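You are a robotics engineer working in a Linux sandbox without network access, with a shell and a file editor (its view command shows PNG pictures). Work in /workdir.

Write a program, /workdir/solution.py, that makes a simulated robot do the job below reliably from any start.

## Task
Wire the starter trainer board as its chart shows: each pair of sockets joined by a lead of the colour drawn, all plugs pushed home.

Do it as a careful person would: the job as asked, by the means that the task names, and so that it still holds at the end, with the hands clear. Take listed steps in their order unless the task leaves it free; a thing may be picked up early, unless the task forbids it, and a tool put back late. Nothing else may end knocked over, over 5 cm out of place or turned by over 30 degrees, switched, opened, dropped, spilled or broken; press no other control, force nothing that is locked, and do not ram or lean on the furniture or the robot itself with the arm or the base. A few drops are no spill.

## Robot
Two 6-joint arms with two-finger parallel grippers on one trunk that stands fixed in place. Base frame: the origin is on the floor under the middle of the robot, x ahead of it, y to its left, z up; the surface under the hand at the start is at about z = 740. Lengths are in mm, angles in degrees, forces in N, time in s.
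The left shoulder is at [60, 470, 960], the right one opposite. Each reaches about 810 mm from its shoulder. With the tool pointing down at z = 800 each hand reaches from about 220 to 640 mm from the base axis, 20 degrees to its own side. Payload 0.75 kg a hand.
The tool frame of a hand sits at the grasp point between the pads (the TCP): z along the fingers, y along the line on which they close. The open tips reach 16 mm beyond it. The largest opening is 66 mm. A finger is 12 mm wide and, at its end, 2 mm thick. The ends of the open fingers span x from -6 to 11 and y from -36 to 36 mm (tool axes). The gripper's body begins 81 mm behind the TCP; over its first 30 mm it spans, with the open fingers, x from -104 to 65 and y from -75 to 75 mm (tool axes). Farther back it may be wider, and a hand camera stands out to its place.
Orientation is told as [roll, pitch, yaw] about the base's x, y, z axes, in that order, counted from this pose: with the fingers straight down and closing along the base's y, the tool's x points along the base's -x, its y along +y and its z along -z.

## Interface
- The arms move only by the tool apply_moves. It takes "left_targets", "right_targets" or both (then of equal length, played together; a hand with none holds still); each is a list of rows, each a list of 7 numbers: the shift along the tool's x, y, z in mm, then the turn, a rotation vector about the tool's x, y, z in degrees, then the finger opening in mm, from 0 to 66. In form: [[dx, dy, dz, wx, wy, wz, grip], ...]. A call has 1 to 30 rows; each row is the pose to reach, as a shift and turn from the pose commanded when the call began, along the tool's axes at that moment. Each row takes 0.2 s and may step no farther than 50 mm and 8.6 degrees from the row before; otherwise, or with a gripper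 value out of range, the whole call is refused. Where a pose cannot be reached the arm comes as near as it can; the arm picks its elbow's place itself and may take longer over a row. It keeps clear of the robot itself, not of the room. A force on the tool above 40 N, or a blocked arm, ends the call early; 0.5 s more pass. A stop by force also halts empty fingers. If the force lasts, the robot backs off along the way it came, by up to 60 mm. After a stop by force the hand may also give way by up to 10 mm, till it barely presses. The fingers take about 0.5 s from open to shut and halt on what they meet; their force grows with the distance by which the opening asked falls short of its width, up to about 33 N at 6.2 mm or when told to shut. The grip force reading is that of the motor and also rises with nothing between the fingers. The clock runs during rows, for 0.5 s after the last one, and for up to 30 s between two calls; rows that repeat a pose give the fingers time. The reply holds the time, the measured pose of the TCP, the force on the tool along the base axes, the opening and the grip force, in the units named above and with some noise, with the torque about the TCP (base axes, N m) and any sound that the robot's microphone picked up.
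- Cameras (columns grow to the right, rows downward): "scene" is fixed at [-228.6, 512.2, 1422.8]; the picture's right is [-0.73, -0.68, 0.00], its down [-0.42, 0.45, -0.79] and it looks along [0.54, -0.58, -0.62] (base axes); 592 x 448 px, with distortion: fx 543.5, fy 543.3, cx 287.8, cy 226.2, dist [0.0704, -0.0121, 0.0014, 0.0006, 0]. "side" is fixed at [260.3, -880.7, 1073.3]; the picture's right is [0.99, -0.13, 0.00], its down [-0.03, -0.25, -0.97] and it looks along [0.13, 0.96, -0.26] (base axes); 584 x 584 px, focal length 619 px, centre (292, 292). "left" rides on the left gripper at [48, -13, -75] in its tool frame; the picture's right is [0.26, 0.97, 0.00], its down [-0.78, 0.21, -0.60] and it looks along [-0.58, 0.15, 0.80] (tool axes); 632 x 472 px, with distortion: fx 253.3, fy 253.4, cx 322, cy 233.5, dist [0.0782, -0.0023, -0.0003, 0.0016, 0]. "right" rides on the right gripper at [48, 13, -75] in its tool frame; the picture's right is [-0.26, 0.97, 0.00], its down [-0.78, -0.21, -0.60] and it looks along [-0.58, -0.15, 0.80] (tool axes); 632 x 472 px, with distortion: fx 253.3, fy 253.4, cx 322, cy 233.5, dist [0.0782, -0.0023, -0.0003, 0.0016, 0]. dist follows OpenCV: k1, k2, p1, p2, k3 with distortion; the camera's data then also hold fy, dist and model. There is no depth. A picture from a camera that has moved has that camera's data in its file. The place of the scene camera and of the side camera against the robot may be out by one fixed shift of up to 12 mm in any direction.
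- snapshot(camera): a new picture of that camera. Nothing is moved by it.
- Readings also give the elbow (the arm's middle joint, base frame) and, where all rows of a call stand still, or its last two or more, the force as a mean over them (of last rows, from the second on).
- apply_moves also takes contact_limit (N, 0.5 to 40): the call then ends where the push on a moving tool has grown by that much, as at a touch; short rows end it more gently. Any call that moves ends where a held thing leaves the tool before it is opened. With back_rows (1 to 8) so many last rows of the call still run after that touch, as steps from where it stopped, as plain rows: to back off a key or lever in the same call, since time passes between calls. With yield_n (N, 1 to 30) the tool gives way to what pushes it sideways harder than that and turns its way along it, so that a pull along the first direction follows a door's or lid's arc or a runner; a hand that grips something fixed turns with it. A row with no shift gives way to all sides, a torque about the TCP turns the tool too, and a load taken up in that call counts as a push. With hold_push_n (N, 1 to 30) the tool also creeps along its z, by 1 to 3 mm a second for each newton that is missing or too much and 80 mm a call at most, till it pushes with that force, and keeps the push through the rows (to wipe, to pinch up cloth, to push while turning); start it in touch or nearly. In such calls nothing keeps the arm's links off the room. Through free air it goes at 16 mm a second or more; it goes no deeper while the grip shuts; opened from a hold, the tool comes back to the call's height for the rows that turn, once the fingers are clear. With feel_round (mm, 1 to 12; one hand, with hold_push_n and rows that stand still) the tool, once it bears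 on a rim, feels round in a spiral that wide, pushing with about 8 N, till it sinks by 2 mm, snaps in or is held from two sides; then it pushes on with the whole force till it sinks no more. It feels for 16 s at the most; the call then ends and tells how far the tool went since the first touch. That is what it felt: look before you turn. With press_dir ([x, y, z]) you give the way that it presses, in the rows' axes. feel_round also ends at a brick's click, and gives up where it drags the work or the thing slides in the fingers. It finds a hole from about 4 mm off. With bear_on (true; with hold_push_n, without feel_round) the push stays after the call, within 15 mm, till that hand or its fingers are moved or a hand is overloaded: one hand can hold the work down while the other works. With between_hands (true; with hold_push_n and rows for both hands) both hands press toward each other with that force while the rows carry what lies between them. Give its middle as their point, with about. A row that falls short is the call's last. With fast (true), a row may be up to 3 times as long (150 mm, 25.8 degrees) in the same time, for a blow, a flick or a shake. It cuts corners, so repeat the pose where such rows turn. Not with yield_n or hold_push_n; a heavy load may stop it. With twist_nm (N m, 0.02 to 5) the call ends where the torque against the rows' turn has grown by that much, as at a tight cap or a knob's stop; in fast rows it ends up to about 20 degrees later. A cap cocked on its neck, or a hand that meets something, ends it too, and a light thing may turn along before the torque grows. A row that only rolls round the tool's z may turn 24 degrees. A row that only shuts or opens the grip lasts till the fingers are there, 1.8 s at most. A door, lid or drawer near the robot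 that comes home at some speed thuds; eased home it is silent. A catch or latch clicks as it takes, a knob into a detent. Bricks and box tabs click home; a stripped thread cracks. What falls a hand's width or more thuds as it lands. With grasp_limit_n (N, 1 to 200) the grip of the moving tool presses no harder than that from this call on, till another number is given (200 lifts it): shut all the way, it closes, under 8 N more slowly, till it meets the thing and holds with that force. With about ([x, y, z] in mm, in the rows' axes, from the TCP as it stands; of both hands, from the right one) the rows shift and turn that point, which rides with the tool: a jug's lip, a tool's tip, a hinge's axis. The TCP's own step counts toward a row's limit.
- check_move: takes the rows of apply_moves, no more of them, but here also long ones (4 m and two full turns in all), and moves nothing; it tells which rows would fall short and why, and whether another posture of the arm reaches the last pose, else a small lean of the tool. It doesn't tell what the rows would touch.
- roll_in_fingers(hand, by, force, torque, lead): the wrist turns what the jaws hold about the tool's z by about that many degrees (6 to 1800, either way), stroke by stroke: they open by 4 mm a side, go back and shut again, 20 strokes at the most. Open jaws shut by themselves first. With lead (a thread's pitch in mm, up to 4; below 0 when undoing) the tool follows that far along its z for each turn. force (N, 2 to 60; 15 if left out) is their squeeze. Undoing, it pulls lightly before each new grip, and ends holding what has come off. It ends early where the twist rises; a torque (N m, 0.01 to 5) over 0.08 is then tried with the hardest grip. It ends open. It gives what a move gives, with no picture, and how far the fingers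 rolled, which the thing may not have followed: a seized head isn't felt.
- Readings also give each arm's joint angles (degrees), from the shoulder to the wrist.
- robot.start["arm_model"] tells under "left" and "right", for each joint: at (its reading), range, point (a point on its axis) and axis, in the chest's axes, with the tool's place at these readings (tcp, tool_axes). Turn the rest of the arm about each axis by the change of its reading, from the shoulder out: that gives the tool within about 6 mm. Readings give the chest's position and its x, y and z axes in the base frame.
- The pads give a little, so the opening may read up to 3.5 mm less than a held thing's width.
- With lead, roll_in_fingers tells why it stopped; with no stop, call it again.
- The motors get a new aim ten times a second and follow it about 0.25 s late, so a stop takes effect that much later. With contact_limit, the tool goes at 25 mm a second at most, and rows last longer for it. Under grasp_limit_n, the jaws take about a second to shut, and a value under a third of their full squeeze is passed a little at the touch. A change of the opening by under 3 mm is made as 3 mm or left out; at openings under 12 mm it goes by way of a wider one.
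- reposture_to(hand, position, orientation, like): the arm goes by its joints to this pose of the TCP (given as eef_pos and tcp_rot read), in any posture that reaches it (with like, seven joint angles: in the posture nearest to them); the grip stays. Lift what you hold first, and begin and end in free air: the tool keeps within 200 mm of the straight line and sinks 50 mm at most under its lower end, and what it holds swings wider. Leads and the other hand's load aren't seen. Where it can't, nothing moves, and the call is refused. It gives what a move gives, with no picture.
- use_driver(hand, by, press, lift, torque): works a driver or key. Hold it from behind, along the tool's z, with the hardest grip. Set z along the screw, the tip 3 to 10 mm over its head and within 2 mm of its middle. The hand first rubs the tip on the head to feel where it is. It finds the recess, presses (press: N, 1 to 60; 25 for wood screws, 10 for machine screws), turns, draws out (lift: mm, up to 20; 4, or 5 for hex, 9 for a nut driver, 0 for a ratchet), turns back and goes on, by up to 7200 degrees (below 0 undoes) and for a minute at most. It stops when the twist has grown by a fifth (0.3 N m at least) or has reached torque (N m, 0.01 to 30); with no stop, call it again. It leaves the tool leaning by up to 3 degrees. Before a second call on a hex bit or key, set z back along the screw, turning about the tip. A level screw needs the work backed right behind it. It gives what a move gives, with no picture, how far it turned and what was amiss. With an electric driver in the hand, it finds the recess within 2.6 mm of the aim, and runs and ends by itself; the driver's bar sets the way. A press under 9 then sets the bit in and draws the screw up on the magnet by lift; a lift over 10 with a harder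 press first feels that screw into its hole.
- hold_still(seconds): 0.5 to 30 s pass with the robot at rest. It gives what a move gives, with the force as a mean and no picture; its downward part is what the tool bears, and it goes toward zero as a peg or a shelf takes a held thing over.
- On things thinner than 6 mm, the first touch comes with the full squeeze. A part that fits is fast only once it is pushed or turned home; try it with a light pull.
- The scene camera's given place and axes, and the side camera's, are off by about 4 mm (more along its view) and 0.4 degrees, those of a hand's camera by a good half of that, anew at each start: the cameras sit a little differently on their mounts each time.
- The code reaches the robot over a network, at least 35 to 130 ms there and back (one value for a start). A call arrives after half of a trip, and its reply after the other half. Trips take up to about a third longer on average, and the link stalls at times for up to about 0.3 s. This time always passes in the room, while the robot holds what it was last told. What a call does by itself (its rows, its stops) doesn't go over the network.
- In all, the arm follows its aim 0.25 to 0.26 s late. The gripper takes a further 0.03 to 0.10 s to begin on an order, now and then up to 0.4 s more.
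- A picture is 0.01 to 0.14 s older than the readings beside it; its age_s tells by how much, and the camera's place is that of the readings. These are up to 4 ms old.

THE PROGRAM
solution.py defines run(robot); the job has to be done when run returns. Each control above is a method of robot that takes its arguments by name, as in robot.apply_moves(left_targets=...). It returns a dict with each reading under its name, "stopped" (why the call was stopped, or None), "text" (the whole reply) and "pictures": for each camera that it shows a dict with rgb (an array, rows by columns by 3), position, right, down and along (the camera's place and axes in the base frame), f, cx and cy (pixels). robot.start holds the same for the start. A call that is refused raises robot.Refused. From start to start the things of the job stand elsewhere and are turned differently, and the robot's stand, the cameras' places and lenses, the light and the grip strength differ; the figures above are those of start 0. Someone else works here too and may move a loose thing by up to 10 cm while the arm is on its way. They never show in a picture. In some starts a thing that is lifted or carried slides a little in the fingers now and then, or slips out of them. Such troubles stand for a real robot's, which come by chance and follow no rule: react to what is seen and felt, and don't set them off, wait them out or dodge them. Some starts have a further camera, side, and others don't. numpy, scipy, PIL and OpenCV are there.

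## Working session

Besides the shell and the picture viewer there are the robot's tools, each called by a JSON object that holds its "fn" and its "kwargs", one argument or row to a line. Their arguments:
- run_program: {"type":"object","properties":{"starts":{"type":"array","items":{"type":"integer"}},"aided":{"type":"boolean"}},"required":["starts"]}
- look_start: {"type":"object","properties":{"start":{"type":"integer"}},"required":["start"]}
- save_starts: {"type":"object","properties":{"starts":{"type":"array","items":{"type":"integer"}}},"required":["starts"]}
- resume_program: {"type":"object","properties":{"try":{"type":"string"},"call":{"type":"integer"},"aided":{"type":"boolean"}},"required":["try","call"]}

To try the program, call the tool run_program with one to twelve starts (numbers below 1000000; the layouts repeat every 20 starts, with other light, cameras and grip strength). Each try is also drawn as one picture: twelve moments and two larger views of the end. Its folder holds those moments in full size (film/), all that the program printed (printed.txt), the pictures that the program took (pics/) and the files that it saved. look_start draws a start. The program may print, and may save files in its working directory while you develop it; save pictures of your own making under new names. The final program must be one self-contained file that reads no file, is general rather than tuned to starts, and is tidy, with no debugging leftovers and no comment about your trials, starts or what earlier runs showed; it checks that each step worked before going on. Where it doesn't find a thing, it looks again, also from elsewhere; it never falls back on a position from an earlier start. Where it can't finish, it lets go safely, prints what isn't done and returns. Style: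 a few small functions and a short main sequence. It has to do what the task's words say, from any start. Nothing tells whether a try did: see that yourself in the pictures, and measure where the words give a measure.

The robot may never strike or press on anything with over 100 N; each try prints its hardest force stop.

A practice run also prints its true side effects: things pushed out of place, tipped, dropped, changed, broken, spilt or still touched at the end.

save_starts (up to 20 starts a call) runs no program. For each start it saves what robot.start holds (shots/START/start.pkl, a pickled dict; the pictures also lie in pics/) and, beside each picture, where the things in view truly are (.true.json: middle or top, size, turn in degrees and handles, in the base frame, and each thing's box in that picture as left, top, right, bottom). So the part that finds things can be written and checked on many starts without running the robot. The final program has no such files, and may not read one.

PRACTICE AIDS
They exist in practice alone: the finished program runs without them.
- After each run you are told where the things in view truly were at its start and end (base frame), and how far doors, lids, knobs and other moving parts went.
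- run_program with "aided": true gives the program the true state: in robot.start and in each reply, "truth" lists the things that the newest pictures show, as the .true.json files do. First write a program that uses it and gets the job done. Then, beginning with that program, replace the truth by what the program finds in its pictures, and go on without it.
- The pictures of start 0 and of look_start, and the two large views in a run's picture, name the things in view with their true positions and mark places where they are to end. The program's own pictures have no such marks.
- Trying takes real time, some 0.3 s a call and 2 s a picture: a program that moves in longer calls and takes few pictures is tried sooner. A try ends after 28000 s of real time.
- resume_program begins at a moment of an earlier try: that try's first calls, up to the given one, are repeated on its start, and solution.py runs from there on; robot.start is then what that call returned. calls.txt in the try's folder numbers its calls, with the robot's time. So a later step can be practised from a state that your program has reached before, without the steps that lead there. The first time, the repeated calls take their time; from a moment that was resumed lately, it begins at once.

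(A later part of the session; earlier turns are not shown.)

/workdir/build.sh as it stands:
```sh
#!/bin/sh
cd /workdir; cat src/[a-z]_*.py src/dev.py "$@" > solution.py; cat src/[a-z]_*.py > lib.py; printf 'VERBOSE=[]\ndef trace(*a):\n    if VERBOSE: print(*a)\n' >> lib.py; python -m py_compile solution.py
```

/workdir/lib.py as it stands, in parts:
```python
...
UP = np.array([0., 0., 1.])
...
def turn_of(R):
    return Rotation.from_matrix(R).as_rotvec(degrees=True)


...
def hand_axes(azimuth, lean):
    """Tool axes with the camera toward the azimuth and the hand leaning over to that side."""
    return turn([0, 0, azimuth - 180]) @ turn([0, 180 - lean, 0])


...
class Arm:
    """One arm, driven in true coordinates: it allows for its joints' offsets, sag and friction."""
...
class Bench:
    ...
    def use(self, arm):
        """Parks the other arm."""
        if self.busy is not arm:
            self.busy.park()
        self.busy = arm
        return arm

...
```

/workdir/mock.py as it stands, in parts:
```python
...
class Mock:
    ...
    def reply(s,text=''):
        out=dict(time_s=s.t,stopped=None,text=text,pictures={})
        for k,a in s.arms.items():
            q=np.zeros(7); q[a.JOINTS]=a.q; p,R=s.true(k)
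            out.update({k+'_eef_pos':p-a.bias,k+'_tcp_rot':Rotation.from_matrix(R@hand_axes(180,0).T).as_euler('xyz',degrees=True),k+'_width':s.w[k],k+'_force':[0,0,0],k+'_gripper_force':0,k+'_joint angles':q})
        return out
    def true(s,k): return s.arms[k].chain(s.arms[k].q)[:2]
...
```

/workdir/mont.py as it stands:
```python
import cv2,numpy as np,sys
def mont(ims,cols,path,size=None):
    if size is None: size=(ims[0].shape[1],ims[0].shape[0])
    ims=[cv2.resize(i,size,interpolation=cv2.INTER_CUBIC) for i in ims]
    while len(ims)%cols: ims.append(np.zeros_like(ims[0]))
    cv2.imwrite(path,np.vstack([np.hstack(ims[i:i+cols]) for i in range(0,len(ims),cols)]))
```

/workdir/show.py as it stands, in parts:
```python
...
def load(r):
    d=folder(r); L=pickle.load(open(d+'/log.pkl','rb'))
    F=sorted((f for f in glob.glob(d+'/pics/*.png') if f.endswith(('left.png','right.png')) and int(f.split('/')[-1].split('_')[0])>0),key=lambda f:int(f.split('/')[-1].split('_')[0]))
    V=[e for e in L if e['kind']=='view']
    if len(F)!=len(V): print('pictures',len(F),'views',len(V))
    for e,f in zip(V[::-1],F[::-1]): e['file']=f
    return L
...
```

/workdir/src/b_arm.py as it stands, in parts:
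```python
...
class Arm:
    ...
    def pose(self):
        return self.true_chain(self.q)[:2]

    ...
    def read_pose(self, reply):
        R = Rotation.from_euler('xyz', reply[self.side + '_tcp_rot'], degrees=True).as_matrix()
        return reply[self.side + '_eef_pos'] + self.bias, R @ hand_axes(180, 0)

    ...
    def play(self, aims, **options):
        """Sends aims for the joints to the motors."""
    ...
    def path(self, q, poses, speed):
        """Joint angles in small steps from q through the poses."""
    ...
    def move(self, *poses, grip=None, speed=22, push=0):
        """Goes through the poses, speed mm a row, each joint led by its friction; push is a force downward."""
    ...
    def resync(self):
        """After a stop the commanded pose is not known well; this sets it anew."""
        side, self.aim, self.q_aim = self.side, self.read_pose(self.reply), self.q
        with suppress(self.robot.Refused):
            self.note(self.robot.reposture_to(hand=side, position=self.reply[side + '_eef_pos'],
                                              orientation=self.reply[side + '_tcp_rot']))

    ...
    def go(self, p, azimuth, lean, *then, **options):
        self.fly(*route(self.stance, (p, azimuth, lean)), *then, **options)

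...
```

```bash
cd /workdir && cat src/c_vision.py; cat ease.py stats.py
```

```text
# ---------------------------------------------------------------- seeing

def find_rings(view, centre, reach, scale=3, inner=HOLE, outer=7, size=9, least=.75, shines=(-1,)):
    """Middles of bright rings with a dark hole on the level of centre, the best first."""
    steps = np.arange(-round(size * scale), round(size * scale) + 1) / scale
    r = np.hypot(*np.meshgrid(steps, steps)).astype(np.float32)
    disc, hole = (cv2.GaussianBlur(np.clip((edge - r) * scale + .5, 0, 1), (0, 0), .5 * scale)
                  for edge in (outer, inner))
    plan = view.plan(centre, reach + size, scale).max(2).astype(np.float32)
    m = np.max([cv2.matchTemplate(plan, disc + shine * hole, cv2.TM_CCOEFF_NORMED) for shine in shines], 0)
    peaks = (m == ndimage.maximum_filter(m, 4 * scale + 1)) & (m > least)
    i, j = np.nonzero(peaks[1:-1, 1:-1]) + np.ones((2, 1), int)
    fine = [(a - b) / np.minimum(2 * (a - 2 * m[i, j] + b), -1e-6)
            for a, b in ((m[i - 1, j], m[i + 1, j]), (m[i, j - 1], m[i, j + 1]))]
    found = np.c_[i + fine[0] - len(m) // 2, j + fine[1] - len(m) // 2, 0 * i] / scale + centre
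    return found[np.argsort(-m[i, j])][:60]


def find_hole(view, hole):
    """Where the hole is seen near its place: a socket's, dark or glaring, or a plain one in a rack."""
    ringed, plain = find_rings(view, hole, 4, least=.6, shines=(-1, .3, 2)), find_rings(view, hole, 4, outer=99, size=5)
    return [*ringed, *plain, hole][0]


def match_layout(rings, layout):
    """Which of the rings are which sockets."""
    found, model = rings[:, :2] @ [1, 1j], layout[:, :2] @ [1, 1j]
    a, b = np.triu_indices(len(found), 1)
    c, d = np.nonzero(np.abs(model[:, None] - model) > 90)
    gain = (found[a] - found[b])[:, None] / (model[c] - model[d])
    i, j = np.nonzero((np.abs(np.abs(gain) - 1) < .25) & (gain.real > .5))
    if not len(i):
        return [], []
    placed = found[a[i], None] + gain[i, j, None] * (model - model[c[j], None])
    gaps, nearest = cKDTree(rings[:, :2]).query(np.stack([placed.real, placed.imag], -1))
    best = np.clip(1 - gaps / 10, 0, 1).sum(1).argmax()
    sockets = np.nonzero(gaps[best] < 8)[0]
    return sockets, nearest[best, sockets]


def hue_of(colour):
    return unit(COLOURS[colour] - np.mean(COLOURS[colour]))


@lru_cache(maxsize=12)
def likeness(view, colour):
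    """How far each pixel shows this colour of lead, from 0 to 1, in light or shade."""
    rgb = cv2.GaussianBlur(view.rgb.astype(np.float32), (0, 0), .8) / view.white
    tint = np.array(COLOURS[colour], float)
    hue, window = hue_of(colour), np.ones((5, 5))
    strength = np.maximum(rgb @ hue - HUE_CARE[colour] * np.abs(rgb @ np.cross(hue, unit(np.ones(3)))), 0)
    least = 7 + .75 * length(tint - tint.mean()) / tint.mean() * cv2.erode(rgb.mean(2), window)
    full = cv2.GaussianBlur(np.maximum(cv2.dilate(strength, window), least), (0, 0), 1)
    return np.minimum(strength / full, 1)


def find_chart(view, yaw):
    """For a chart turned by yaw: how many dots fit, the view in its frame, and the map of the board onto it."""
    easel, model = turn(UP * yaw) @ turn([0, -60, 0]), LAYOUT * [.85, 1.06, 0]
    view = view.placed((view.pos - [580, 0, 850]) @ easel, easel.T @ view.R)
    dots = find_rings(view, np.zeros(3), 320, scale=1, inner=4.5, outer=99, size=7, least=.72)
    i, j = match_layout(dots, model)
    if len(i) < 12:
        return 0, view, None
    onto, fits = cv2.findHomography(LAYOUT[i, :2], dots[j, :2], cv2.RANSAC, 2)
    return fits.sum(), view, onto


def trace_chart(view):
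    """For each colour and two of the chart's dots, how well a line or an arc of that colour joins them."""
    count, view, onto = max((find_chart(view, yaw) for yaw in range(-35, 36, 5)), key=lambda found: found[0])
    trace('dots', count)
    if count < 12:
        return 0
    rgb = cv2.GaussianBlur(view.rgb.astype(np.float32), (0, 0), .6)
    tints = rgb / (cv2.dilate(rgb, np.ones((13, 13))) + 5) @ np.array([hue_of(colour) for colour in COLOURS]).T
    inks = np.clip(tints / .07, 0, 1) * (tints == tints.max(2, keepdims=True))
    t = np.linspace(.08, .92, 30)[:, None]
    bows = np.arange(-90., 91)[:, None, None] * 4 * t * (1 - t) * [1, 0, 0]
    joined = np.zeros((len(COLOURS), len(NAMES), len(NAMES)))
    for a, b in combinations(range(len(NAMES)), 2):
        curves = (LAYOUT[a] * t + LAYOUT[b] * (1 - t) + bows + UP) @ onto.T
        points = curves / curves[..., 2:] - UP
        joined[:, a, b] = [view.sample(ink, points).mean(1).max() for ink in inks.transpose(2, 0, 1)]
    return joined


def chart_pairs(joined):
    """The best joins that use each socket once, as (colour, socket, socket)."""
    joined, pairs = joined.copy(), []
    while joined.max() > .65:
        colour, *ends = np.unravel_index(joined.argmax(), joined.shape)
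        trace('join', list(COLOURS)[colour], NAMES[ends[0]], NAMES[ends[1]], round(joined.max(), 2))
        pairs.append((list(COLOURS)[colour], *ends))
        joined[:, ends] = joined[:, :, ends] = 0
    return sorted(pairs, key=lambda pair: pair[1])


@dataclass(eq=False)
class Plug:
    colour: str
    top: np.ndarray
    axis: np.ndarray    # from the pin to the top
    boot: np.ndarray    # the way the cord leaves

    @property
    def foot(self):
        return self.top - self.axis * BODY

    @property
    def tip(self):
        return self.foot - self.axis * PIN

    def moved(self, p, R):
        return replace(self, top=p + R @ self.top, axis=R @ self.axis, boot=R @ self.boot)

    def relative(self, p, R):
        return self.moved(-R.T @ p, R.T)


def find_boot(view, plug):
    """The way in which the cord leaves the plug."""
    ways = heading(np.arange(0., 360, 3)) @ swing(UP, plug.axis).T
    along = plug.top - plug.axis * BOOT_AT + ways[:, None] * np.linspace(8, 26, 10)[:, None]
    alike = likeness(view, plug.colour)
    flanks = sum(view.sample(alike, along + np.cross(plug.axis, ways)[:, None] * d) for d in (-5, 5))
    score = (view.sample(alike, along) - .3 * flanks).mean(1)
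    return ways[ndimage.gaussian_filter1d(score, 2, mode='wrap').argmax()]


def outline(tops, axes, eye):
    """Parts of the outlines of plugs as seen from the eye, each as points and their outward ways."""
    tops, axes = tops[:, None], axes[:, None]
    sight = unit(tops - axes * BODY / 2 - eye)
    side = unit(np.cross(axes, sight))
    facing = -np.sum(axes * sight, -1, keepdims=True)
    across, upward = np.cross(side, axes) * np.sign(facing), np.cross(sight, side)

    def arc(centre, radius, angles):
        cos, sin, _ = heading(angles).T[..., None]
        return centre + radius * (cos * side + sin * across), unit(cos * side * np.abs(facing) + sin * upward)
    flank, half = tops - axes * np.linspace(2, BODY - 2, 8)[:, None], np.linspace(15, 165, 9)
    hole, outward = arc(tops, HOLE, np.arange(0, 360, 45))
    return {'left': (flank - (RADIUS - .4) * side, -side), 'right': (flank + (RADIUS - .4) * side, side),
            'foot': arc(tops - axes * (BODY - .3), RADIUS - .3, half + 180),
            'rim': arc(tops - axes * .3, RADIUS - .3, half),
            'hole': (hole, -outward), 'glare': arc(tops, .7 - RADIUS, half)}


def fitness(view, colour, tops, axes, width):
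    """How well the outlines of plugs lie on the edges of that colour, up to 1. A top that glares has no colour."""
    alike, edge = likeness(view, colour), {}
    for part, (points, ways) in outline(tops, axes, view.pos).items():
        step = ways * (width * length(points - view.pos) / view.K[0, 0])[..., None]
        edge[part] = (view.sample(alike, points - step) - view.sample(alike, points + step)).sum(1) / 42
    facing = np.sum(axes * unit(view.pos - tops + axes * BODY / 2), 1)
    top = np.maximum(edge['rim'] + edge['hole'] * np.clip(3 * facing - .5, 0, 1), edge['glare'])
    return edge['left'] + edge['right'] + edge['foot'] + top


def presence(views, colour, tops):
    """How well upright plugs of the colour are seen with their tops at these places."""
    scores = [fitness(view, colour, tops, UP + 0 * tops, 2.5) * view.sees(tops) for view in views]
    return np.sort(scores, 0)[-3:].mean(0)


def fit_plug(view, plug, shift, tilt, cost):
    """The pose near that of the plug which fits the view best, and its fitness; cost weighs against unlikely poses."""
    random = np.random.default_rng(0)
    mean = np.r_[plug.top - plug.axis * BODY / 2, plug.axis * BODY / 2]
    spread = np.diag([shift] * 3 + [np.radians(tilt) * BODY / 2] * 3)
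    for width in np.geomspace(3, 1.3, 14):
        tries = mean + random.standard_normal((400, 6)) @ spread
        tries[0] = mean
        axes = unit(tries[:, 3:])
        tries[:, 3:] = axes * BODY / 2
        tops = tries[:, :3] + tries[:, 3:]
        best = tries[np.argsort(cost(tops, axes) - fitness(view, plug.colour, tops, axes, width))[:30]]
        spread = np.linalg.cholesky((best - mean).T @ (best - mean) / 30 + .1 * spread.T @ spread + 1e-4 * np.eye(6)).T
        mean = best[:15].mean(0)
    axis = unit(mean[3:])
    top = mean[:3] + axis * BODY / 2
    fitted = replace(plug, top=top, axis=axis, boot=swing(plug.axis, axis) @ plug.boot)
    return fitted, fitness(view, plug.colour, top[None], axis[None], 2)[0]


def locate(view, plug, hole):
    """The plug as it is seen to stand in the hole, near the pose that it was thought to have."""
    def cost(tops, axes):
        miss = tops - axes * BODY - hole
        return ((length(miss[:, :2]) / 2) ** 2 + (miss[:, 2] / .7) ** 2 + (length(axes[:, :2]) / .12) ** 2) / 120
    seen, score = fit_plug(view, plug, 3, 7, cost)
    trace('locate', seen.top, seen.axis, 'foot', seen.foot - hole, 'boot %.0f score %.2f' % (azimuth_of(seen.boot), score))
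    if score < .2:
        raise Trouble('the plug is not seen')
    return seen


def white_of(view):
    """The camera's colour cast."""
    rgb = view.rgb.reshape(-1, 3).astype(float)
    pale = rgb[(rgb.min(1) > .7 * rgb.max(1)) & (rgb.max(1) > 70) & (rgb.max(1) < 250)]
    return pale.mean(0) / pale.mean()


def refit_held(arm, view, held):
    """The held plug's pose in the tool's frame. One picture tells little of its distance, so that is kept."""
    p, R = arm.pose
    plug = held.moved(p, R)
    distance = length(plug.top - view.pos)

    def cost(tops, axes):
        aside, askew, farther = (tops - p) @ R[:, 1], axes @ R[:, 1], length(tops - view.pos) - distance
        return (aside ** 2 + (askew / .03) ** 2 + (farther / .3) ** 2) / 120
    plug, score = fit_plug(view, plug, 2, 7, cost)
    trace('held', arm.width, plug.relative(p, R).top, 'tip', plug.relative(p, R).tip, plug.relative(p, R).tip - held.tip, 'score %.2f' % score)
    return plug.relative(p, R) if score > .2 else held

import pickle,glob,sys,numpy as np
np.set_printoptions(precision=1,suppress=True,linewidth=200)
rows=[]
for f in sorted(f for r in sys.argv[1:] for f in glob.glob(f'runs/{int(r):03d}_*/log.pkl')):
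    L=pickle.load(open(f,'rb')); name=None; M=[]
    for k,e in enumerate(L):
        if e['kind']=='trace' and e['args'][0]=='====': name=e['args'][1]
        if e['kind']=='trace' and e['args'][0]=='SNAP':
            prev=[m for m in L[:k] if m['kind']=='move'][-1]; nxt=[m for m in L[k:k+8] if m['kind']=='move'][:3]
            rows.append((f[5:17],name,prev['force'],nxt[0]['pose'][0]-prev['pose'][0],nxt[0]['force'],nxt[1]['pose'][0]-nxt[0]['pose'][0],nxt[1]['force'],nxt[1]['width']))
A=np.array([np.r_[r[2],r[3],r[4],r[5],r[6]] for r in rows])
for q in (1,10,50,90,99): print(q,np.percentile(A,q,axis=0))
for r in rows:
    if (r[0].endswith('515') and r[1]=='96') or (r[0].endswith('409')and r[1] in('96','1','97','98','95')): print(*r)
print()
for r in sorted(rows,key=lambda r:-r[5][2])[:6]: print(*r)
import re,glob,collections,sys
T=collections.defaultdict(list); F=sorted(f for r in sys.argv[1:] for f in glob.glob(f'runs/{int(r):03d}_*/trace.txt'))
F=[f for f in F if '====' in open(f).read()]
for f in F:
    cur=None
    for l in open(f):
        m=re.search(r'==== (\S+)',l)
        if m: cur=[0,'',None]; T[m[1]].append(cur)
        elif cur:
            if ' hop ' in l: cur[0]+=1
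            if ' push ' in l and l.strip().endswith('True') and not cur[1].strip('T'): cur[1]+=re.search(r't(\d+)',l.split('push')[1])[1]
            if ' press ' in l and l.strip().endswith('True') and 'p' not in cur[1]: cur[1]+='p'+l.split('press ')[1].split()[0]
            if 'offset' in l: cur[2]=l.split('offset ')[1].split()[0]
            if 'TROUBLE' in l: cur[1]+='T'
            if 'NO SNAP' in l: cur[1]+='X'
print('   ',' '.join(f.split('start')[1].split('/')[0].ljust(11) for f in F))
for k,v in T.items(): print(k.ljust(3),' '.join(f'{a}/{b}/{c}'.ljust(11) for a,b,c in v))
for f in F:
    for l in open(f):
        if '] check [' in l: print(f[5:17],re.sub(r'np.float64|[()]','',l.split('check')[1]).strip())
```

```bash
cd /workdir && cat > /tmp/q.py <<'E'
import sys; sys.path.insert(0,'/workdir')
from show import *
L=load('27_530')
for e in L:
    if e['kind']=='move' and (255<=e['n']<=266 or 286<=e['n']<=296):
        print(e['n'],e['tag'],len(e['aims']),e['pose'][0],'F',e['force'],'w',e['width'],'q',e['q'],'aim-q',e['aims'][-1]-e['q'])
E
python /tmp/q.py; sed -n 255,266p runs/027_start530/calls.txt | cut -c1-400; ls runs/027_start530 runs/027_start530/film
```

```text
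255 fly 28 [ 436.65 -216.1   820.49] F [2.3, 2.4, 2.6] w 24.4 q [ 42.6   32.88  92.29 -25.76  59.24 122.96] aim-q [-0.33  0.28  0.66 -0.67 -0.45  0.13]
257 fly 5 [ 438.14 -215.03  790.66] F [2.4, 2.2, 4.2] w 24.4 q [ 43.24  35.26  95.29 -29.5   51.73 127.67] aim-q [ 0.05  0.24  0.91 -0.88 -0.57  0.47]
258 take 2 [ 437.8  -216.96  789.72] F [0.9, 0.6, 2.5] w 23.6 q [ 43.21  35.27  95.55 -29.89  51.7  128.04] aim-q [-0.25  0.23  0.65 -0.59  0.25  0.1 ]
259 take 2 [ 439.37 -216.94  790.31] F [6.4, 3.9, 1.7] w 10.5 q [ 43.11  35.26  95.44 -30.03  51.57 127.89] aim-q [-0.15  0.24  0.75 -0.45  0.38  0.24]
261 pull_out 8 [ 439.49 -217.15  790.77] F [0.4, -0.7, 5.5] w 10.3 q [ 42.88  35.09  95.57 -29.47  51.33 126.92] aim-q [ 1.47 -0.73 -5.62  1.09  6.8  -0.82]
262 rise 11 [ 437.02 -218.35  876.22] F [-1.0, 0.2, -6.0] w 10.3 q [ 42.92  26.21  91.9  -26.43  64.42 121.45] aim-q [-0.06 -2.53 -0.34 -0.18  0.02  0.27]
263 fly 6 [ 439.35 -220.56  814.02] F [2.2, 3.0, 3.8] w 10.3 q [ 42.5   36.69  87.16 -26.16  66.09 121.59] aim-q [-0.06  0.02 -0.42 -0.22  0.16 -0.09]
265 fly 3 [ 439.99 -217.07  805.76] F [-11.2, -8.9, 5.7] w 10.3 q [ 42.3   38.37  85.69 -24.83  66.42 120.23] aim-q [-0.11  0.09 -0.8   0.21  0.13 -0.01]
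266 enter 2 [ 442.08 -215.14  805.78] F [-9.9, -9.6, 7.8] w 10.3 q [ 42.27  38.48  85.39 -24.77  66.03 120.2 ] aim-q [ 0.23 -0.03 -0.5   0.15 -0.92  0.02]
286 fly 22 [ 432.41 -220.15  817.44] F [2.7, 1.9, 4.3] w 24.4 q [ 43.56  31.34  96.37 -29.53  55.22 111.77] aim-q [-0.04 -0.03 -0.14 -0.23 -0.42 -0.19]
288 fly 5 [ 435.95 -220.68  787.09] F [3.3, 3.2, 3.6] w 24.4 q [ 43.27  33.18 100.76 -33.42  44.81 116.89] aim-q [-0.16 -0.14 -0.05 -0.1  -0.26 -0.06]
289 take 2 [ 438.74 -217.89  786.43] F [1.6, 2.1, 2.9] w 24.4 q [ 43.28  33.27 100.87 -33.97  43.42 116.85] aim-q [-0.16 -0.24 -0.16 -0.03  0.11 -0.02]
290 take 2 [ 440.44 -217.68  786.94] F [0.1, -3.3, 3.0] w 10.7 q [ 43.17  33.29 100.74 -34.11  43.24 116.89] aim-q [-0.05 -0.25 -0.03  0.1   0.29 -0.06]
292 pull_out 8 [ 440.47 -217.82  787.37] F [0.4, -0.2, 5.4] w 10.5 q [ 43.06  33.15 100.88 -33.86  43.04 116.47] aim-q [ 1.3  -1.61 -5.43  2.34  6.72 -2.25]
293 rise 11 [ 438.73 -218.31  877.56] F [0.0, -0.8, -6.9] w 10.3 q [ 43.08  23.13  97.2  -28.77  56.67 108.97] aim-q [-0.05 -2.43 -0.5  -0.19  0.11  0.18]
294 fly 7 [ 442.42 -217.91  813.92] F [2.4, 1.7, 4.7] w 10.3 q [ 42.79  34.97  90.33 -27.82  60.72 108.45] aim-q [-0.03 -0.37  0.17 -0.24 -0.14  0.1 ]
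296 fly 2 [ 441.26 -216.55  803.09] F [-8.7, -7.2, 3.4] w 10.3 q [ 42.45  36.6   89.52 -26.27  60.61 107.2 ] aim-q [-0.01 -0.32 -0.86  0.03  0.23  0.01]
255 396.4 s apply_moves
256 396.4 s snapshot
257 398.3 s apply_moves
258 399.4 s apply_moves
259 400.5 s apply_moves
260 402.0 s apply_moves
261 402.8 s reposture_to
262 405.6 s apply_moves
263 407.4 s apply_moves
264 407.4 s snapshot
265 408.8 s apply_moves
266 409.8 s apply_moves
runs/027_start530:
calls.txt
film
film.png
log.pkl
pics
printed.txt
solution.py
trace.txt

runs/027_start530/film:
00_0s.png
01_23s.png
02_47s.png
03_78s.png
04_103s.png
05_147s.png
06_183s.png
07_226s.png
08_280s.png
09_367s.png
10_454s.png
11_532s.png
```

```bash
cd /workdir && grep -h "pulled" runs/02[347]_*/trace.txt | awk '{print}' | python3 -c "
import sys,re,numpy as np
A=[]
for l in sys.stdin:
    v=[float(x) for x in re.findall(r'-?\d+\.?\d*',l.split('pulled')[1])]
    A.append(v[1:7])
A=np.array(A); print(len(A))
for q in (0,1,10,50,90,99,100): print(q,np.percentile(np.c_[np.linalg.norm(A[:,:2],axis=1),A[:,2],np.linalg.norm(A[:,3:],axis=1)],q,axis=0).round(1))
"; grep -h "stopped in row" runs/02[0-7]_*/trace.txt | grep '!!' | cut -c1-120
```

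```text
533
0 [15.3 23.5  6.8]
1 [16.3 25.1  8.4]
10 [19.3 27.2 10.1]
50 [21.2 30.6 11.6]
90 [23.1 32.6 13. ]
99 [24.8 34.3 14.8]
100 [25.8 35.4 15. ]
[83 134s] !! apply_moves ['stopped in row 7 (right hand): the force on the tool passed its limit at 40 N (the readings a
[373 544s] !! apply_moves ['stopped in row 2 (left hand): the force on the tool passed its limit at 41 N (the readings a
[301 470s] !! apply_moves ['heard: pop', 'stopped in row 5 (left hand): the force on the tool passed its limit at 40 N (
[260 402s] !! apply_moves ['stopped in row 5 (right hand): the force on the tool passed its limit at 40 N (the readings 
[291 442s] !! apply_moves ['stopped in row 4 (right hand): the force on the tool passed its limit at 40 N (the readings 
```

```bash
cd /workdir && cat > src/x7.py <<'E'

def wire(bench):
    arm = bench.use(bench.arms[0])
    print('bias', arm.bias)
    def probe(tag):
        out = []
        for k in range(2):
            arm.move((P + UP * 50, R)); arm.move((P, R), speed=8)
            out.append(arm.pose[0] - P)
        print(tag, *out, turn_of(arm.pose[1] @ R.T))
    for P in np.array([[430., -215, 880], [330, -50, 900]]):
        arm.go(P + UP * 50, -150, 15)
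        R = hand_axes(-150, 15)
        probe('before'); probe('before')
        for k in range(3):
            a, r0 = arm.aim[0], arm.read_pose(arm.reply)[0]
            arm.resync()
            print('aim-read', a - r0, 'moved by reposture', arm.read_pose(arm.reply)[0] - r0)
            if k == 0: print(arm.reply['text'][:700])
            r1 = arm.read_pose(arm.reply)[0]
            arm.play([arm.q_aim] * 2)
            print('moved by still rows', arm.read_pose(arm.reply)[0] - r1)
            probe('after')
E
./build.sh src/x7.py
grep -h "locate" runs/02[347]_*/trace.txt | python3 -c "
import sys,re,numpy as np
A=[]
for l in sys.stdin:
    v=[float(x) for x in re.findall(r'-?\d+\.?\d*',l.split('locate')[1])]
    A.append(v)
A=np.array(A); A=A[A[:,2]<800]; print(len(A))
t=np.degrees(np.arcsin(np.linalg.norm(A[:,3:5],axis=1)))
f=np.abs(A[:,9])==90
for m in (f,~f): print(m.sum(),np.percentile(t[m],[10,50,90,99,100]).round(1), np.percentile(A[m,10],[0,1,10,50]))
"; python3 -c "
import json,glob
print(open(sorted(glob.glob('/workdir/shots/*/pics/*scene.true.json'))[0]).read()[:1800])"
```

```text
1071
562 [0.6 2.4 6.2 7.7 8.5] [0.32 0.49 0.57 0.67]
509 [0.6 2.3 7.2 9.  9.9] [0.44 0.47 0.51 0.57]
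{"time_s": 0.0, "things": [{"name": "red patch lead", "centre": [237.0, 323.0, 750.0], "corners": [[255.0, 232.0, 771.0], [253.0, 404.0, 742.0], [222.0, 404.0, 742.0], [219.0, 232.0, 771.0]], "top_z": 771.0, "box": [85, 348, 194, 433]}, {"name": "red banana plug", "centre": [219.0, 220.0, 769.0], "size": [12.0, 12.0, 46.0], "yaw": 180.0, "tilt": 0, "foot_top_z": [746.0, 792.0], "box": [194, 345, 207, 362]}, {"name": "red banana plug", "centre": [255.0, 220.0, 769.0], "size": [12.0, 12.0, 46.0], "yaw": 180.0, "tilt": 0, "foot_top_z": [746.0, 792.0], "box": [180, 332, 193, 351]}, {"name": "red patch lead", "centre": [309.0, 323.0, 750.0], "corners": [[327.0, 232.0, 771.0], [325.0, 404.0, 742.0], [294.0, 404.0, 742.0], [291.0, 232.0, 771.0]], "top_z": 771.0, "box": [66, 324, 167, 419]}, {"name": "red banana plug", "centre": [291.0, 220.0, 769.0], "size": [12.0, 12.0, 46.0], "yaw": 180.0, "tilt": 0, "foot_top_z": [746.0, 792.0], "box": [165, 319, 178, 338]}, {"name": "red banana plug", "centre": [327.0, 220.0, 769.0], "size": [12.0, 12.0, 46.0], "yaw": 180.0, "tilt": 0, "foot_top_z": [746.0, 792.0], "box": [151, 307, 164, 326]}, {"name": "blue patch lead", "centre": [381.0, 323.0, 750.0], "corners": [[399.0, 232.0, 771.0], [397.0, 404.0, 742.0], [366.0, 404.0, 742.0], [363.0, 232.0, 771.0]], "top_z": 771.0, "box": [55, 300, 139, 380]}, {"name": "blue banana plug", "centre": [363.0, 220.0, 769.0], "size": [12.0, 12.0, 46.0], "yaw": 180.0, "tilt": 0, "foot_top_z": [746.0, 792.0], "box": [137, 296, 150, 314]}, {"name": "blue banana plug", "centre": [399.0, 220.0, 769.0], "size": [12.0, 12.0, 46.0], "yaw": 180.0, "tilt": 0, "foot_top_z": [746.0, 792.0], "box": [125, 285, 137, 303]}, {"name": "green patch lead", "centre": [453.0, 323.0, 750.0], "corners": [[471.0, 232.0, 771.0],
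```

{"fn": "run_program", "kwargs": {
  "starts": [530]
}}

```text
start 530: the program ran to its end; ended at 92 s after 58 calls; force stops 0; side effects: none; picture: runs/028_start530/film.png
truly, at the start (base frame, mm): red patch lead middle [237.0, 323.0, 750.0]; red banana plug middle [219.0, 220.0, 769.0], turned 180.0 degrees; red banana plug middle [255.0, 220.0, 769.0], turned 180.0 degrees; red patch lead middle [309.0, 323.0, 750.0]; red banana plug middle [291.0, 220.0, 769.0], turned 180.0 degrees; red banana plug middle [327.0, 220.0, 769.0], turned 180.0 degrees; blue patch lead middle [381.0, 323.0, 750.0]; blue banana plug middle [363.0, 220.0, 769.0], turned 180.0 degrees; blue banana plug middle [399.0, 220.0, 769.0], turned 180.0 degrees; green patch lead middle [453.0, 323.0, 750.0]; green banana plug middle [435.0, 220.0, 769.0], turned 180.0 degrees; green banana plug middle [471.0, 220.0, 769.0], turned 180.0 degrees; yellow patch lead middle [237.0, -323.0, 750.0]; yellow banana plug middle [219.0, -220.0, 769.0], turned 0.0 degrees; yellow banana plug middle [255.0, -220.0, 769.0], turned 0.0 degrees; yellow patch lead middle [309.0, -323.0, 750.0]
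truly, at the end (base frame, mm): red patch lead middle [237.0, 323.0, 750.0]; red banana plug middle [219.0, 220.0, 769.0], turned 180.0 degrees; red banana plug middle [255.0, 220.0, 769.0], turned 180.0 degrees; red patch lead middle [309.0, 323.0, 750.0]; red banana plug middle [291.0, 220.0, 769.0], turned 180.0 degrees; red banana plug middle [327.0, 220.0, 769.0], turned 180.0 degrees; blue patch lead middle [381.0, 323.0, 750.0]; blue banana plug middle [363.0, 220.0, 769.0], turned 180.0 degrees; blue banana plug middle [399.0, 220.0, 769.0], turned 180.0 degrees; green patch lead middle [453.0, 323.0, 750.0]; green banana plug middle [435.0, 220.0, 769.0], turned 180.0 degrees; green banana plug middle [471.0, 220.0, 769.0], turned 180.0 degrees; yellow patch lead middle [237.0, -323.0, 750.0]; yellow banana plug middle [219.0, -220.0, 769.0], turned 0.0 degrees; yellow banana plug middle [255.0, -220.0, 769.0], turned 0.0 degrees; yellow patch lead middle [309.0, -323.0, 750.0]
.36 -0.48] [0.32 0.41 0.13]
aim-read [-1.35 -1.44 -6.88] moved by reposture [-0.2 -0.3 -1.7]
time_s: 21.8
left_eef_pos: [300.3, 330.6, 1001.5]
left_tcp_rot: [-0.8, -0.6, -30.1]
left_force: [3.8, -2.2, 0.1]
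left_wrist_torque: [0.09, 0.08, 0.0]
left_width: 66.0
left_gripper_force: 0.0
left_joint angles: [29.5, -14.5, 0.0, 116.8, 0.8, 77.1, -0.8]
left_elbow: [45.1, 479.2, 1265.0]
right_eef_pos: [427.7, -215.1, 877.6]
right_tcp_rot: [0.5, -14.6, 30.0]
right_force: [-1.0, 0.3, 2.9]
right_wrist_torque: [0.19, -0.19, 0.0]
right_width: 66.0
right_gripper_force: 0.1
right_joint angles: [35.1, 16.7, 0.0, 105.4, -1.1, 43.3, 5.7]
right_elbow: [177.1, -387.9, 1230.0]
chest position: [-0.1, 0.0, 960.2]
chest axes: [[1.0, 0.0, 0.0], [0.0, 1.0, 0.0], [0.0, 0.0, 1.0]]
moved by still rows [-0.2 -0.1 -0.3]
after [-1.97 -3.44 -8.28] [-2.37 -3.04 -8.28] [-0.94  0.84 -0.1 ]
aim-read [1.37 0.04 0.92] moved by reposture [-0.4 -0.7 -1.1]
moved by still rows [-0.2 -0.1 -0.3]
after [-1.57 -2.04 -7.68] [-2.77 -3.24 -8.88] [-0.84  0.67 -0.2 ]
aim-read [1.77 0.24 1.52] moved by reposture [-0.3 -0.3 -1.5]
moved by still rows [-0.2 -0.1 -0.3]
after [-2.37 -2.24 -8.38] [-2.87 -3.14 -8.48] [-0.79  0.58  0.3 ]
before [-0.67 -2.44 -7.88] [-1.07 -3.44 -9.28] [-0.95  0.49  0.05]
before [-0.37 -3.24 -8.28] [-0.87 -2.74 -8.58] [-0.95  0.49 -0.05]
aim-read [0.34 1.02 2.48] moved by reposture [ 0.  -0.6 -2.8]
time_s: 63.2
left_eef_pos: [300.0, 331.2, 1003.5]
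left_tcp_rot: [-0.8, -1.1, -30.0]
left_force: [1.7, -1.3, 0.9]
left_wrist_torque: [-0.02, -0.01, 0.0]
left_width: 66.0
left_gripper_force: 0.2
left_joint angles: [29.5, -14.9, 0.0, 116.9, 0.9, 77.1, -0.8]
left_elbow: [43.0, 480.1, 1265.0]
right_eef_pos: [328.0, -53.5, 888.4]
right_tcp_rot: [-0.7, -13.9, 30.2]
right_force: [-0.6, -1.0, 2.1]
right_wrist_torque: [0.19, -0.12, 0.02]
right_width: 66.0
right_gripper_force: 0.0
right_joint angles: [60.3, 25.1, 0.0, 89.3, -9.3, 54.3, 34.9]
right_elbow: [150.0, -313.0, 1205.9]
chest position: [-0.1, 0.0, 960.2]
chest axes: [[1.0, 0.0, 0.0], [0.0, 1.0, 0.0], [0.0, 0.0, 1.0]]
moved by still rows [-0.1 -0.1 -0.2]
after [-0.17 -2.54 -8.98] [-0.17 -4.24 -9.28] [-0.85  0.31 -0.05]
aim-read [-0.36  2.52  3.18] moved by reposture [ 0.  -0.2 -2.4]
moved by still rows [-0.1 -0.2 -0.3]
after [-1.57 -2.34 -7.78] [-0.57 -2.54 -8.28] [-0.69  0.41 -0.1 ]
aim-read [1.14 0.11 2.18] moved by reposture [-0.2 -0.3 -2.3]
moved by still rows [-0.1 -0.2 -0.3]
after [-1.17 -3.24 -8.48] [-0.67 -2.94 -9.28] [-0.77  0.36 -0.03]
```

```bash
cd /workdir && head -5 runs/028_start530/printed.txt; python - <<'E'
import pickle,glob,numpy as np
from lib import *
class R: pass
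for f in sorted(glob.glob('shots/*/start.pkl'))[:8]:
    r=R(); r.start=pickle.load(open(f,'rb'))
    print(f,[Arm(r,s).bias.round(1) for s in ('left','right')])
E
```

```text
bias [1.13 0.16 0.22]
before [-1.67 -0.64 -0.18] [-0.27  0.86 -0.88] [0.27 0.5  0.03]
before [ 0.23  0.66 -2.38] [-0.97  0.36 -0.48] [0.32 0.41 0.13]
aim-read [-1.35 -1.44 -6.88] moved by reposture [-0.2 -0.3 -1.7]
time_s: 21.8
shots/0/start.pkl [array([1.1, 0.8, 0.2]), array([-0.8,  0.2,  0. ])]
shots/1/start.pkl [array([-0.7,  0.5,  0.2]), array([ 0.6, -0.1, -0.1])]
shots/10/start.pkl [array([-0.9, -0.5, -0. ]), array([0.9, 0.2, 0.3])]
shots/11/start.pkl [array([-1.2, -0.1,  0.4]), array([ 1. , -0.4, -0.1])]
shots/12/start.pkl [array([ 1.3, -0.5, -0.1]), array([-0.4,  0.5,  0.1])]
shots/13/start.pkl [array([ 1.,  0., -0.]), array([-0.4,  0.2, -0.4])]
shots/14/start.pkl [array([-0.8, -0.6,  0.2]), array([ 0.5, -0. ,  0.2])]
shots/15/start.pkl [array([ 1. , -0.4,  0.4]), array([-0.5,  0.5,  0.1])]
```

```bash
cd /workdir && cat > /tmp/q.py <<'E'
import sys; sys.path.insert(0,'/workdir')
from show import *
import pickle
print(pickle.load(open('shots/0/start.pkl','rb'))['arm_model']['left']['range'])
L=load('27_524')
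on=False
for e in L:
    if e['kind']=='trace' and e['args'][0]=='====': on=e['args'][1] in('97','95')
    if not on: continue
    if e['kind']=='move':
        R=e['pose'][1]
        print(e['n'],e['tag'],len(e['aims']),e['pose'][0],'F',e['force'],'w',e['width'],'z',R[:,2],'y',R[:,1])
    elif e['kind']=='trace': print('   ',e['n'],*e['args'])
E
python /tmp/q.py | cut -c1-220; cat replay.py | head -40
```

```text
[[-175.0, 175.0], [-104.0, 70.0], [0.0, 0.0], [2.0, 178.0], [-175.0, 175.0], [-105.0, 126.0], [-175.0, 175.0]]
    266 ==== 97 left red
267 rise 2 [331.91 -40.65 999.33] F [-8.8, -11.4, -6.9] w 20.5 z [-0.25 -0.01 -0.97] y [ 0.01  1.   -0.01]
268 fly 15 [ 300.12 -330.65 1002.45] F [8.5, 6.3, 2.7] w 20.5 z [-0.    0.01 -1.  ] y [-0.5   0.87  0.01]
269 fly 10 [230.32 195.82 884.55] F [-4.1, 8.5, 1.5] w 24.0 z [-0.06  0.17 -0.98] y [0.94 0.34 0.  ]
    270 locate [221.32 218.17 792.12] [-0.03 -0.01  1.  ] foot [ 1.79 -0.37  0.13] boot 90 score 0.64
    271 check left hand would fall short: row 3 (row 3: the arm would meet the robot's body; short by 7.0 mm and 0.0 degrees; another posture of the arm reaches the last pose
    272 offset
273 fly 18 [221.89 216.73 822.71] F [2.7, -2.6, 5.3] w 24.0 z [-0.18 -0.13 -0.97] y [ 0.54 -0.84  0.01]
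    274 locate [220.85 218.13 792.03] [-0.01 -0.03  1.  ] foot [0.62 0.32 0.04] boot 93 score 0.54
275 fly 5 [222.94 218.68 792.3 ] F [-5.2, 5.7, 3.6] w 24.0 z [-0.21 -0.11 -0.97] y [ 0.54 -0.84 -0.02]
276 take 2 [221.79 216.98 792.5 ] F [-4.0, 5.4, 2.2] w 24.0 z [-0.21 -0.11 -0.97] y [ 0.54 -0.84 -0.02]
277 take 2 [221.2  218.59 792.49] F [-6.8, 7.0, 3.1] w 24.0 z [-0.21 -0.1  -0.97] y [ 0.54 -0.84 -0.03]
    277 settle 2 [0.35 0.46 0.46]
278 take 2 [221.47 218.6  792.58] F [-4.2, 4.0, 2.1] w 10.6 z [-0.21 -0.1  -0.97] y [ 0.54 -0.84 -0.03]
    278 closed 10.6 [0.63 0.47 0.55]
279 pull_out 8 [220.23 239.19 823.63] F [5.2, -7.8, -6.3] w 10.6 z [-0.21 -0.1  -0.97] y [ 0.54 -0.84 -0.03]
    279 pulled 0 [-1.24 20.59 31.05]
280 rise 8 [221.19 238.52 885.81] F [3.1, -0.5, -7.2] w 10.6 z [-0.21 -0.1  -0.97] y [ 0.54 -0.84 -0.03]
281 fly 20 [375.09  17.51 840.67] F [2.8, -1.8, 4.8] w 10.6 z [ 0.15 -0.21 -0.97] y [0.82 0.58 0.01]
    282 held 10.6 [-0.52  0.19  0.78] tip [10.88  0.21 45.35] [-0.28  0.21  0.17] score 0.51
    282 ring [-0.17  0.08  0.  ]
283 fly 3 [376.9   16.26 831.04] F [-3.1, 4.6, 2.4] w 10.6 z [ 0.15 -0.21 -0.97] y [0.82 0.57 0.  ]
284 enter 2 [375.25  18.18 828.29] F [-8.4, 13.4, 0.6] w 10.6 z [ 0.14 -0.19 -0.97] y [0.82 0.57 0.  ]
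285 enter 2 [376.02  16.94 828.7 ] F [-0.7, 1.7, 2.7] w 10.6 z [ 0.14 -0.2  -0.97] y [0.82 0.57 0.  ]
286 enter 2 [374.59  17.37 828.34] F [-8.1, 11.9, 1.0] w 10.6 z [ 0.14 -0.2  -0.97] y [ 0.82  0.57 -0.  ]
287 enter 2 [375.38  17.87 828.62] F [-6.7, 9.1, 0.8] w 10.6 z [ 0.14 -0.2  -0.97] y [0.82 0.57 0.  ]
288 enter 2 [376.88  17.32 828.78] F [-3.9, 4.9, 2.4] w 10.6 z [ 0.14 -0.2  -0.97] y [0.82 0.57 0.01]
289 enter 2 [374.45  17.2  828.28] F [-3.1, 4.4, 2.0] w 10.6 z [ 0.14 -0.19 -0.97] y [0.82 0.57 0.  ]
290 enter 2 [374.94  17.58 828.48] F [-6.6, 8.0, 2.1] w 10.6 z [ 0.14 -0.19 -0.97] y [0.82 0.57 0.01]
291 enter 2 [376.66  17.14 828.74] F [-0.7, -0.3, 2.0] w 10.6 z [ 0.15 -0.19 -0.97] y [0.82 0.57 0.01]
    291 settle 7 [-0.53  0.97 -0.15]
292 sinks 3 [376.2   17.8  823.05] F [0.7, -1.0, 8.1] w 10.6 z [ 0.14 -0.19 -0.97] y [0.83 0.57 0.01]
293 sinks 2 [374.82  17.94 815.56] F [2.7, -6.2, 7.8] w 10.6 z [ 0.14 -0.19 -0.97] y [0.83 0.56 0.01]
    293 hop 0 ring 0 pushed [-0.63  1.63 -9.07]
294 sinks 3 [374.32  18.85 813.85] F [8.1, -14.2, 8.6] w 10.3 z [ 0.14 -0.2  -0.97] y [0.82 0.57 0.  ]
    294 push t12 [ -1.14   1.69 -10.78] 32.9 False
295 shove 10 [374.86  18.75 810.89] F [10.4, -15.8, 10.2] w 10.3 z [ 0.14 -0.2  -0.97] y [0.82 0.57 0.  ]
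    295 push t16 [ -0.59   1.59 -13.74] 32.6 False
296 shove 10 [374.53  18.78 805.83] F [14.5, -20.9, 9.7] w 10.3 z [ 0.14 -0.2  -0.97] y [ 0.82  0.57 -0.  ]
    296 push t18 [ -0.92   1.62 -18.8 ] 32.9 True
297 shove 10 [374.04  19.63 802.61] F [9.9, -14.0, 10.3] w 10.3 z [ 0.14 -0.2  -0.97] y [0.82 0.57 0.  ]
    297 push t20 [ -1.41   2.47 -22.02] 33.1 True
    297 SNAP
298 let_go 2 [374.14  19.64 802.5 ] F [-2.4, 3.1, 3.8] w 10.6 z [ 0.14 -0.2  -0.97] y [0.82 0.57 0.  ]
299 let_go 2 [376.39  21.97 802.25] F [5.7, -5.7, 5.7] w 20.2 z [ 0.14 -0.19 -0.97] y [0.82 0.57 0.01]
300 rise 5 [375.21  25.79 809.25] F [7.1, -11.4, -21.1] w 20.5 z [ 0.13 -0.17 -0.98] y [0.82 0.57 0.01]
    301 !! apply_moves ['heard: pop', 'stopped in row 5 (left hand): the force on the tool passed its limit at 40 N (the readings are from after the stop); the commanded pose is now the measured one']
302 rise 5 [375.54  27.89 825.92] F [-1.4, 1.8, 3.6] w 20.5 z [ 0.12 -0.14 -0.98] y [0.82 0.58 0.01]
303 let_go 2 [374.53  28.78 824.53] F [3.3, -4.9, 3.5] w 20.5 z [ 0.11 -0.14 -0.98] y [0.82 0.58 0.01]
304 let_go 2 [373.85  29.07 823.27] F [0.5, -1.4, 3.1] w 20.5 z [ 0.11 -0.14 -0.98] y [0.82 0.58 0.01]
305 rise 5 [370.52  32.97 837.99] F [0.1, 1.4, -6.8] w 20.5 z [ 0.09 -0.12 -0.99] y [0.82 0.58 0.01]
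306 rise 4 [366.94  36.19 870.45] F [-1.8, 1.7, -5.8] w 20.5 z [ 0.07 -0.1  -0.99] y [0.82 0.58 0.  ]
    341 ==== 95 left red
342 fly 13 [300.   195.66 879.14] F [7.8, -11.2, -1.5] w 24.4 z [-0.07  0.18 -0.98] y [ 0.94  0.34 -0.01]
    343 locate [293.32 218.7  792.06] [ 0.   -0.03  1.  ] foot [0.77 1.02 0.08] boot 90 score 0.62
    344 offset
345 fly 16 [292.01 219.92 817.66] F [2.0, -0.9, 4.7] w 24.4 z [-0.2  -0.14 -0.97] y [ 0.71 -0.71 -0.04]
    346 locate [293.21 218.31 792.01] [-0.   -0.02  1.  ] foot [0.84 0.31 0.02] boot 90 score 0.55
347 fly 5 [292.46 219.55 789.08] F [4.0, -0.9, 4.4] w 24.4 z [-0.19 -0.15 -0.97] y [ 0.71 -0.7  -0.03]
348 take 2 [291.78 219.21 788.07] F [4.0, -1.8, 3.1] w 24.4 z [-0.18 -0.15 -0.97] y [ 0.71 -0.7  -0.02]
349 take 2 [291.27 219.7  786.86] F [-1.4, 1.8, 3.4] w 24.4 z [-0.19 -0.15 -0.97] y [ 0.71 -0.7  -0.03]
350 take 2 [293.16 218.35 786.56] F [0.0, -0.8, 1.8] w 24.4 z [-0.17 -0.16 -0.97] y [ 0.71 -0.7  -0.02]
    350 settle 3 [-0.05  0.04 -5.45]
351 take 2 [292.75 217.53 786.8 ] F [0.4, -0.4, 4.2] w 10.3 z [-0.18 -0.16 -0.97] y [ 0.71 -0.7  -0.01]
    351 closed 10.3 [-0.46 -0.78 -5.21]
352 pull_out 8 [289.68 240.44 814.05] F [6.8, -6.9, -6.6] w 10.3 z [-0.19 -0.16 -0.97] y [ 0.71 -0.7  -0.02]
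    352 pulled 0 [-3.08 22.92 27.25]
353 rise 9 [288.16 241.69 881.42] F [-0.7, 0.7, -8.4] w 10.3 z [-0.2  -0.15 -0.97] y [ 0.71 -0.71 -0.04]
354 fly 22 [376.33 -37.96 830.63] F [1.4, -3.0, 3.5] w 10.3 z [ 0.23 -0.1  -0.97] y [0.42 0.91 0.  ]
    355 held 10.3 [-0.61  0.1  -5.41] tip [11.33  0.3  39.02] [-0.18  0.3  -0.15] score 0.46
    355 ring [-0.52  0.26  0.  ]
356 fly 3 [374.89 -37.04 818.92] F [1.2, -1.7, 3.2] w 10.3 z [ 0.23 -0.11 -0.97] y [0.42 0.91 0.  ]
357 enter 2 [375.43 -39.75 816.68] F [3.5, -5.7, 2.6] w 10.3 z [ 0.23 -0.12 -0.97] y [ 0.43  0.9  -0.01]
358 enter 2 [375.53 -39.24 816.37] F [0.9, -2.9, 2.4] w 10.3 z [ 0.23 -0.12 -0.97] y [ 0.43  0.9  -0.01]
359 enter 2 [376.25 -39.22 816.08] F [0.6, -2.5, 6.8] w 10.3 z [ 0.23 -0.12 -0.96] y [ 0.43  0.9  -0.01]
    359 settle 3 [ 0.    0.12 -6.54]
360 sinks 2 [375.83 -38.63 815.98] F [0.5, -0.6, -1.6] w 10.3 z [ 0.23 -0.12 -0.97] y [ 0.43  0.9  -0.01]
361 sinks 2 [375.44 -38.49 810.19] F [0.9, -0.7, 8.7] w 10.3 z [ 0.23 -0.12 -0.97] y [ 0.43  0.9  -0.01]
    361 hop 0 ring 0 pushed [-0.94  1.08 -8.43]
362 sinks 3 [375.31 -38.82 808.08] F [-2.9, 8.2, 14.4] w 10.3 z [ 0.24 -0.11 -0.97] y [0.42 0.91 0.  ]
    362 push t12 [ -0.97   0.76 -10.54] 33.5 False
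363 shove 10 [375.38 -38.37 805.55] F [-3.0, 7.2, 16.0] w 10.3 z [ 0.24 -0.12 -0.97] y [ 0.42  0.91 -0.01]
    363 push t16 [ -0.9    1.21 -13.07] 33.0 False
364 shove 10 [375.58 -38.78 801.08] F [-3.2, 9.0, 19.2] w 10.3 z [ 0.23 -0.11 -0.97] y [ 0.43  0.9  -0.  ]
    364 push t18 [ -0.69   0.8  -17.54] 32.6 True
365 shove 10 [374.98 -38.46 797.7 ] F [-2.0, 5.9, 21.4] w 10.1 z [ 0.23 -0.11 -0.97] y [ 0.43  0.9  -0.  ]
    365 push t20 [ -1.29   1.11 -20.92] 32.9 True
    365 SNAP
366 let_go 2 [375.01 -38.43 797.39] F [8.5, -15.2, 13.0] w 10.1 z [ 0.23 -0.11 -0.97] y [ 0.43  0.91 -0.01]
367 let_go 2 [375.99 -35.92 795.81] F [9.5, -12.6, 12.8] w 19.6 z [ 0.23 -0.11 -0.97] y [ 0.42  0.91 -0.  ]
368 rise 5 [374.17 -32.27 803.11] F [5.5, -6.7, -14.3] w 20.9 z [ 0.21 -0.09 -0.97] y [0.42 0.91 0.01]
    369 !! apply_moves ['heard: pop']
369 rise 5 [372.33 -29.11 865.22] F [-1.0, 1.3, -5.0] w 20.2 z [ 0.19 -0.06 -0.98] y [0.42 0.91 0.03]
from show import *
import time
class FakeRobot:
    def __init__(s,n): s.start=pickle.load(open(f'/workdir/shots/{n}/start.pkl','rb'))
def survey_views(r,tag='survey'):
    L=load(r); w=whites(L); out=[]
    for e in views(L,[tag]):
        v=view_of(e); v.white=w[e['side']]; out.append((e['side'],v))
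    return L,out
```

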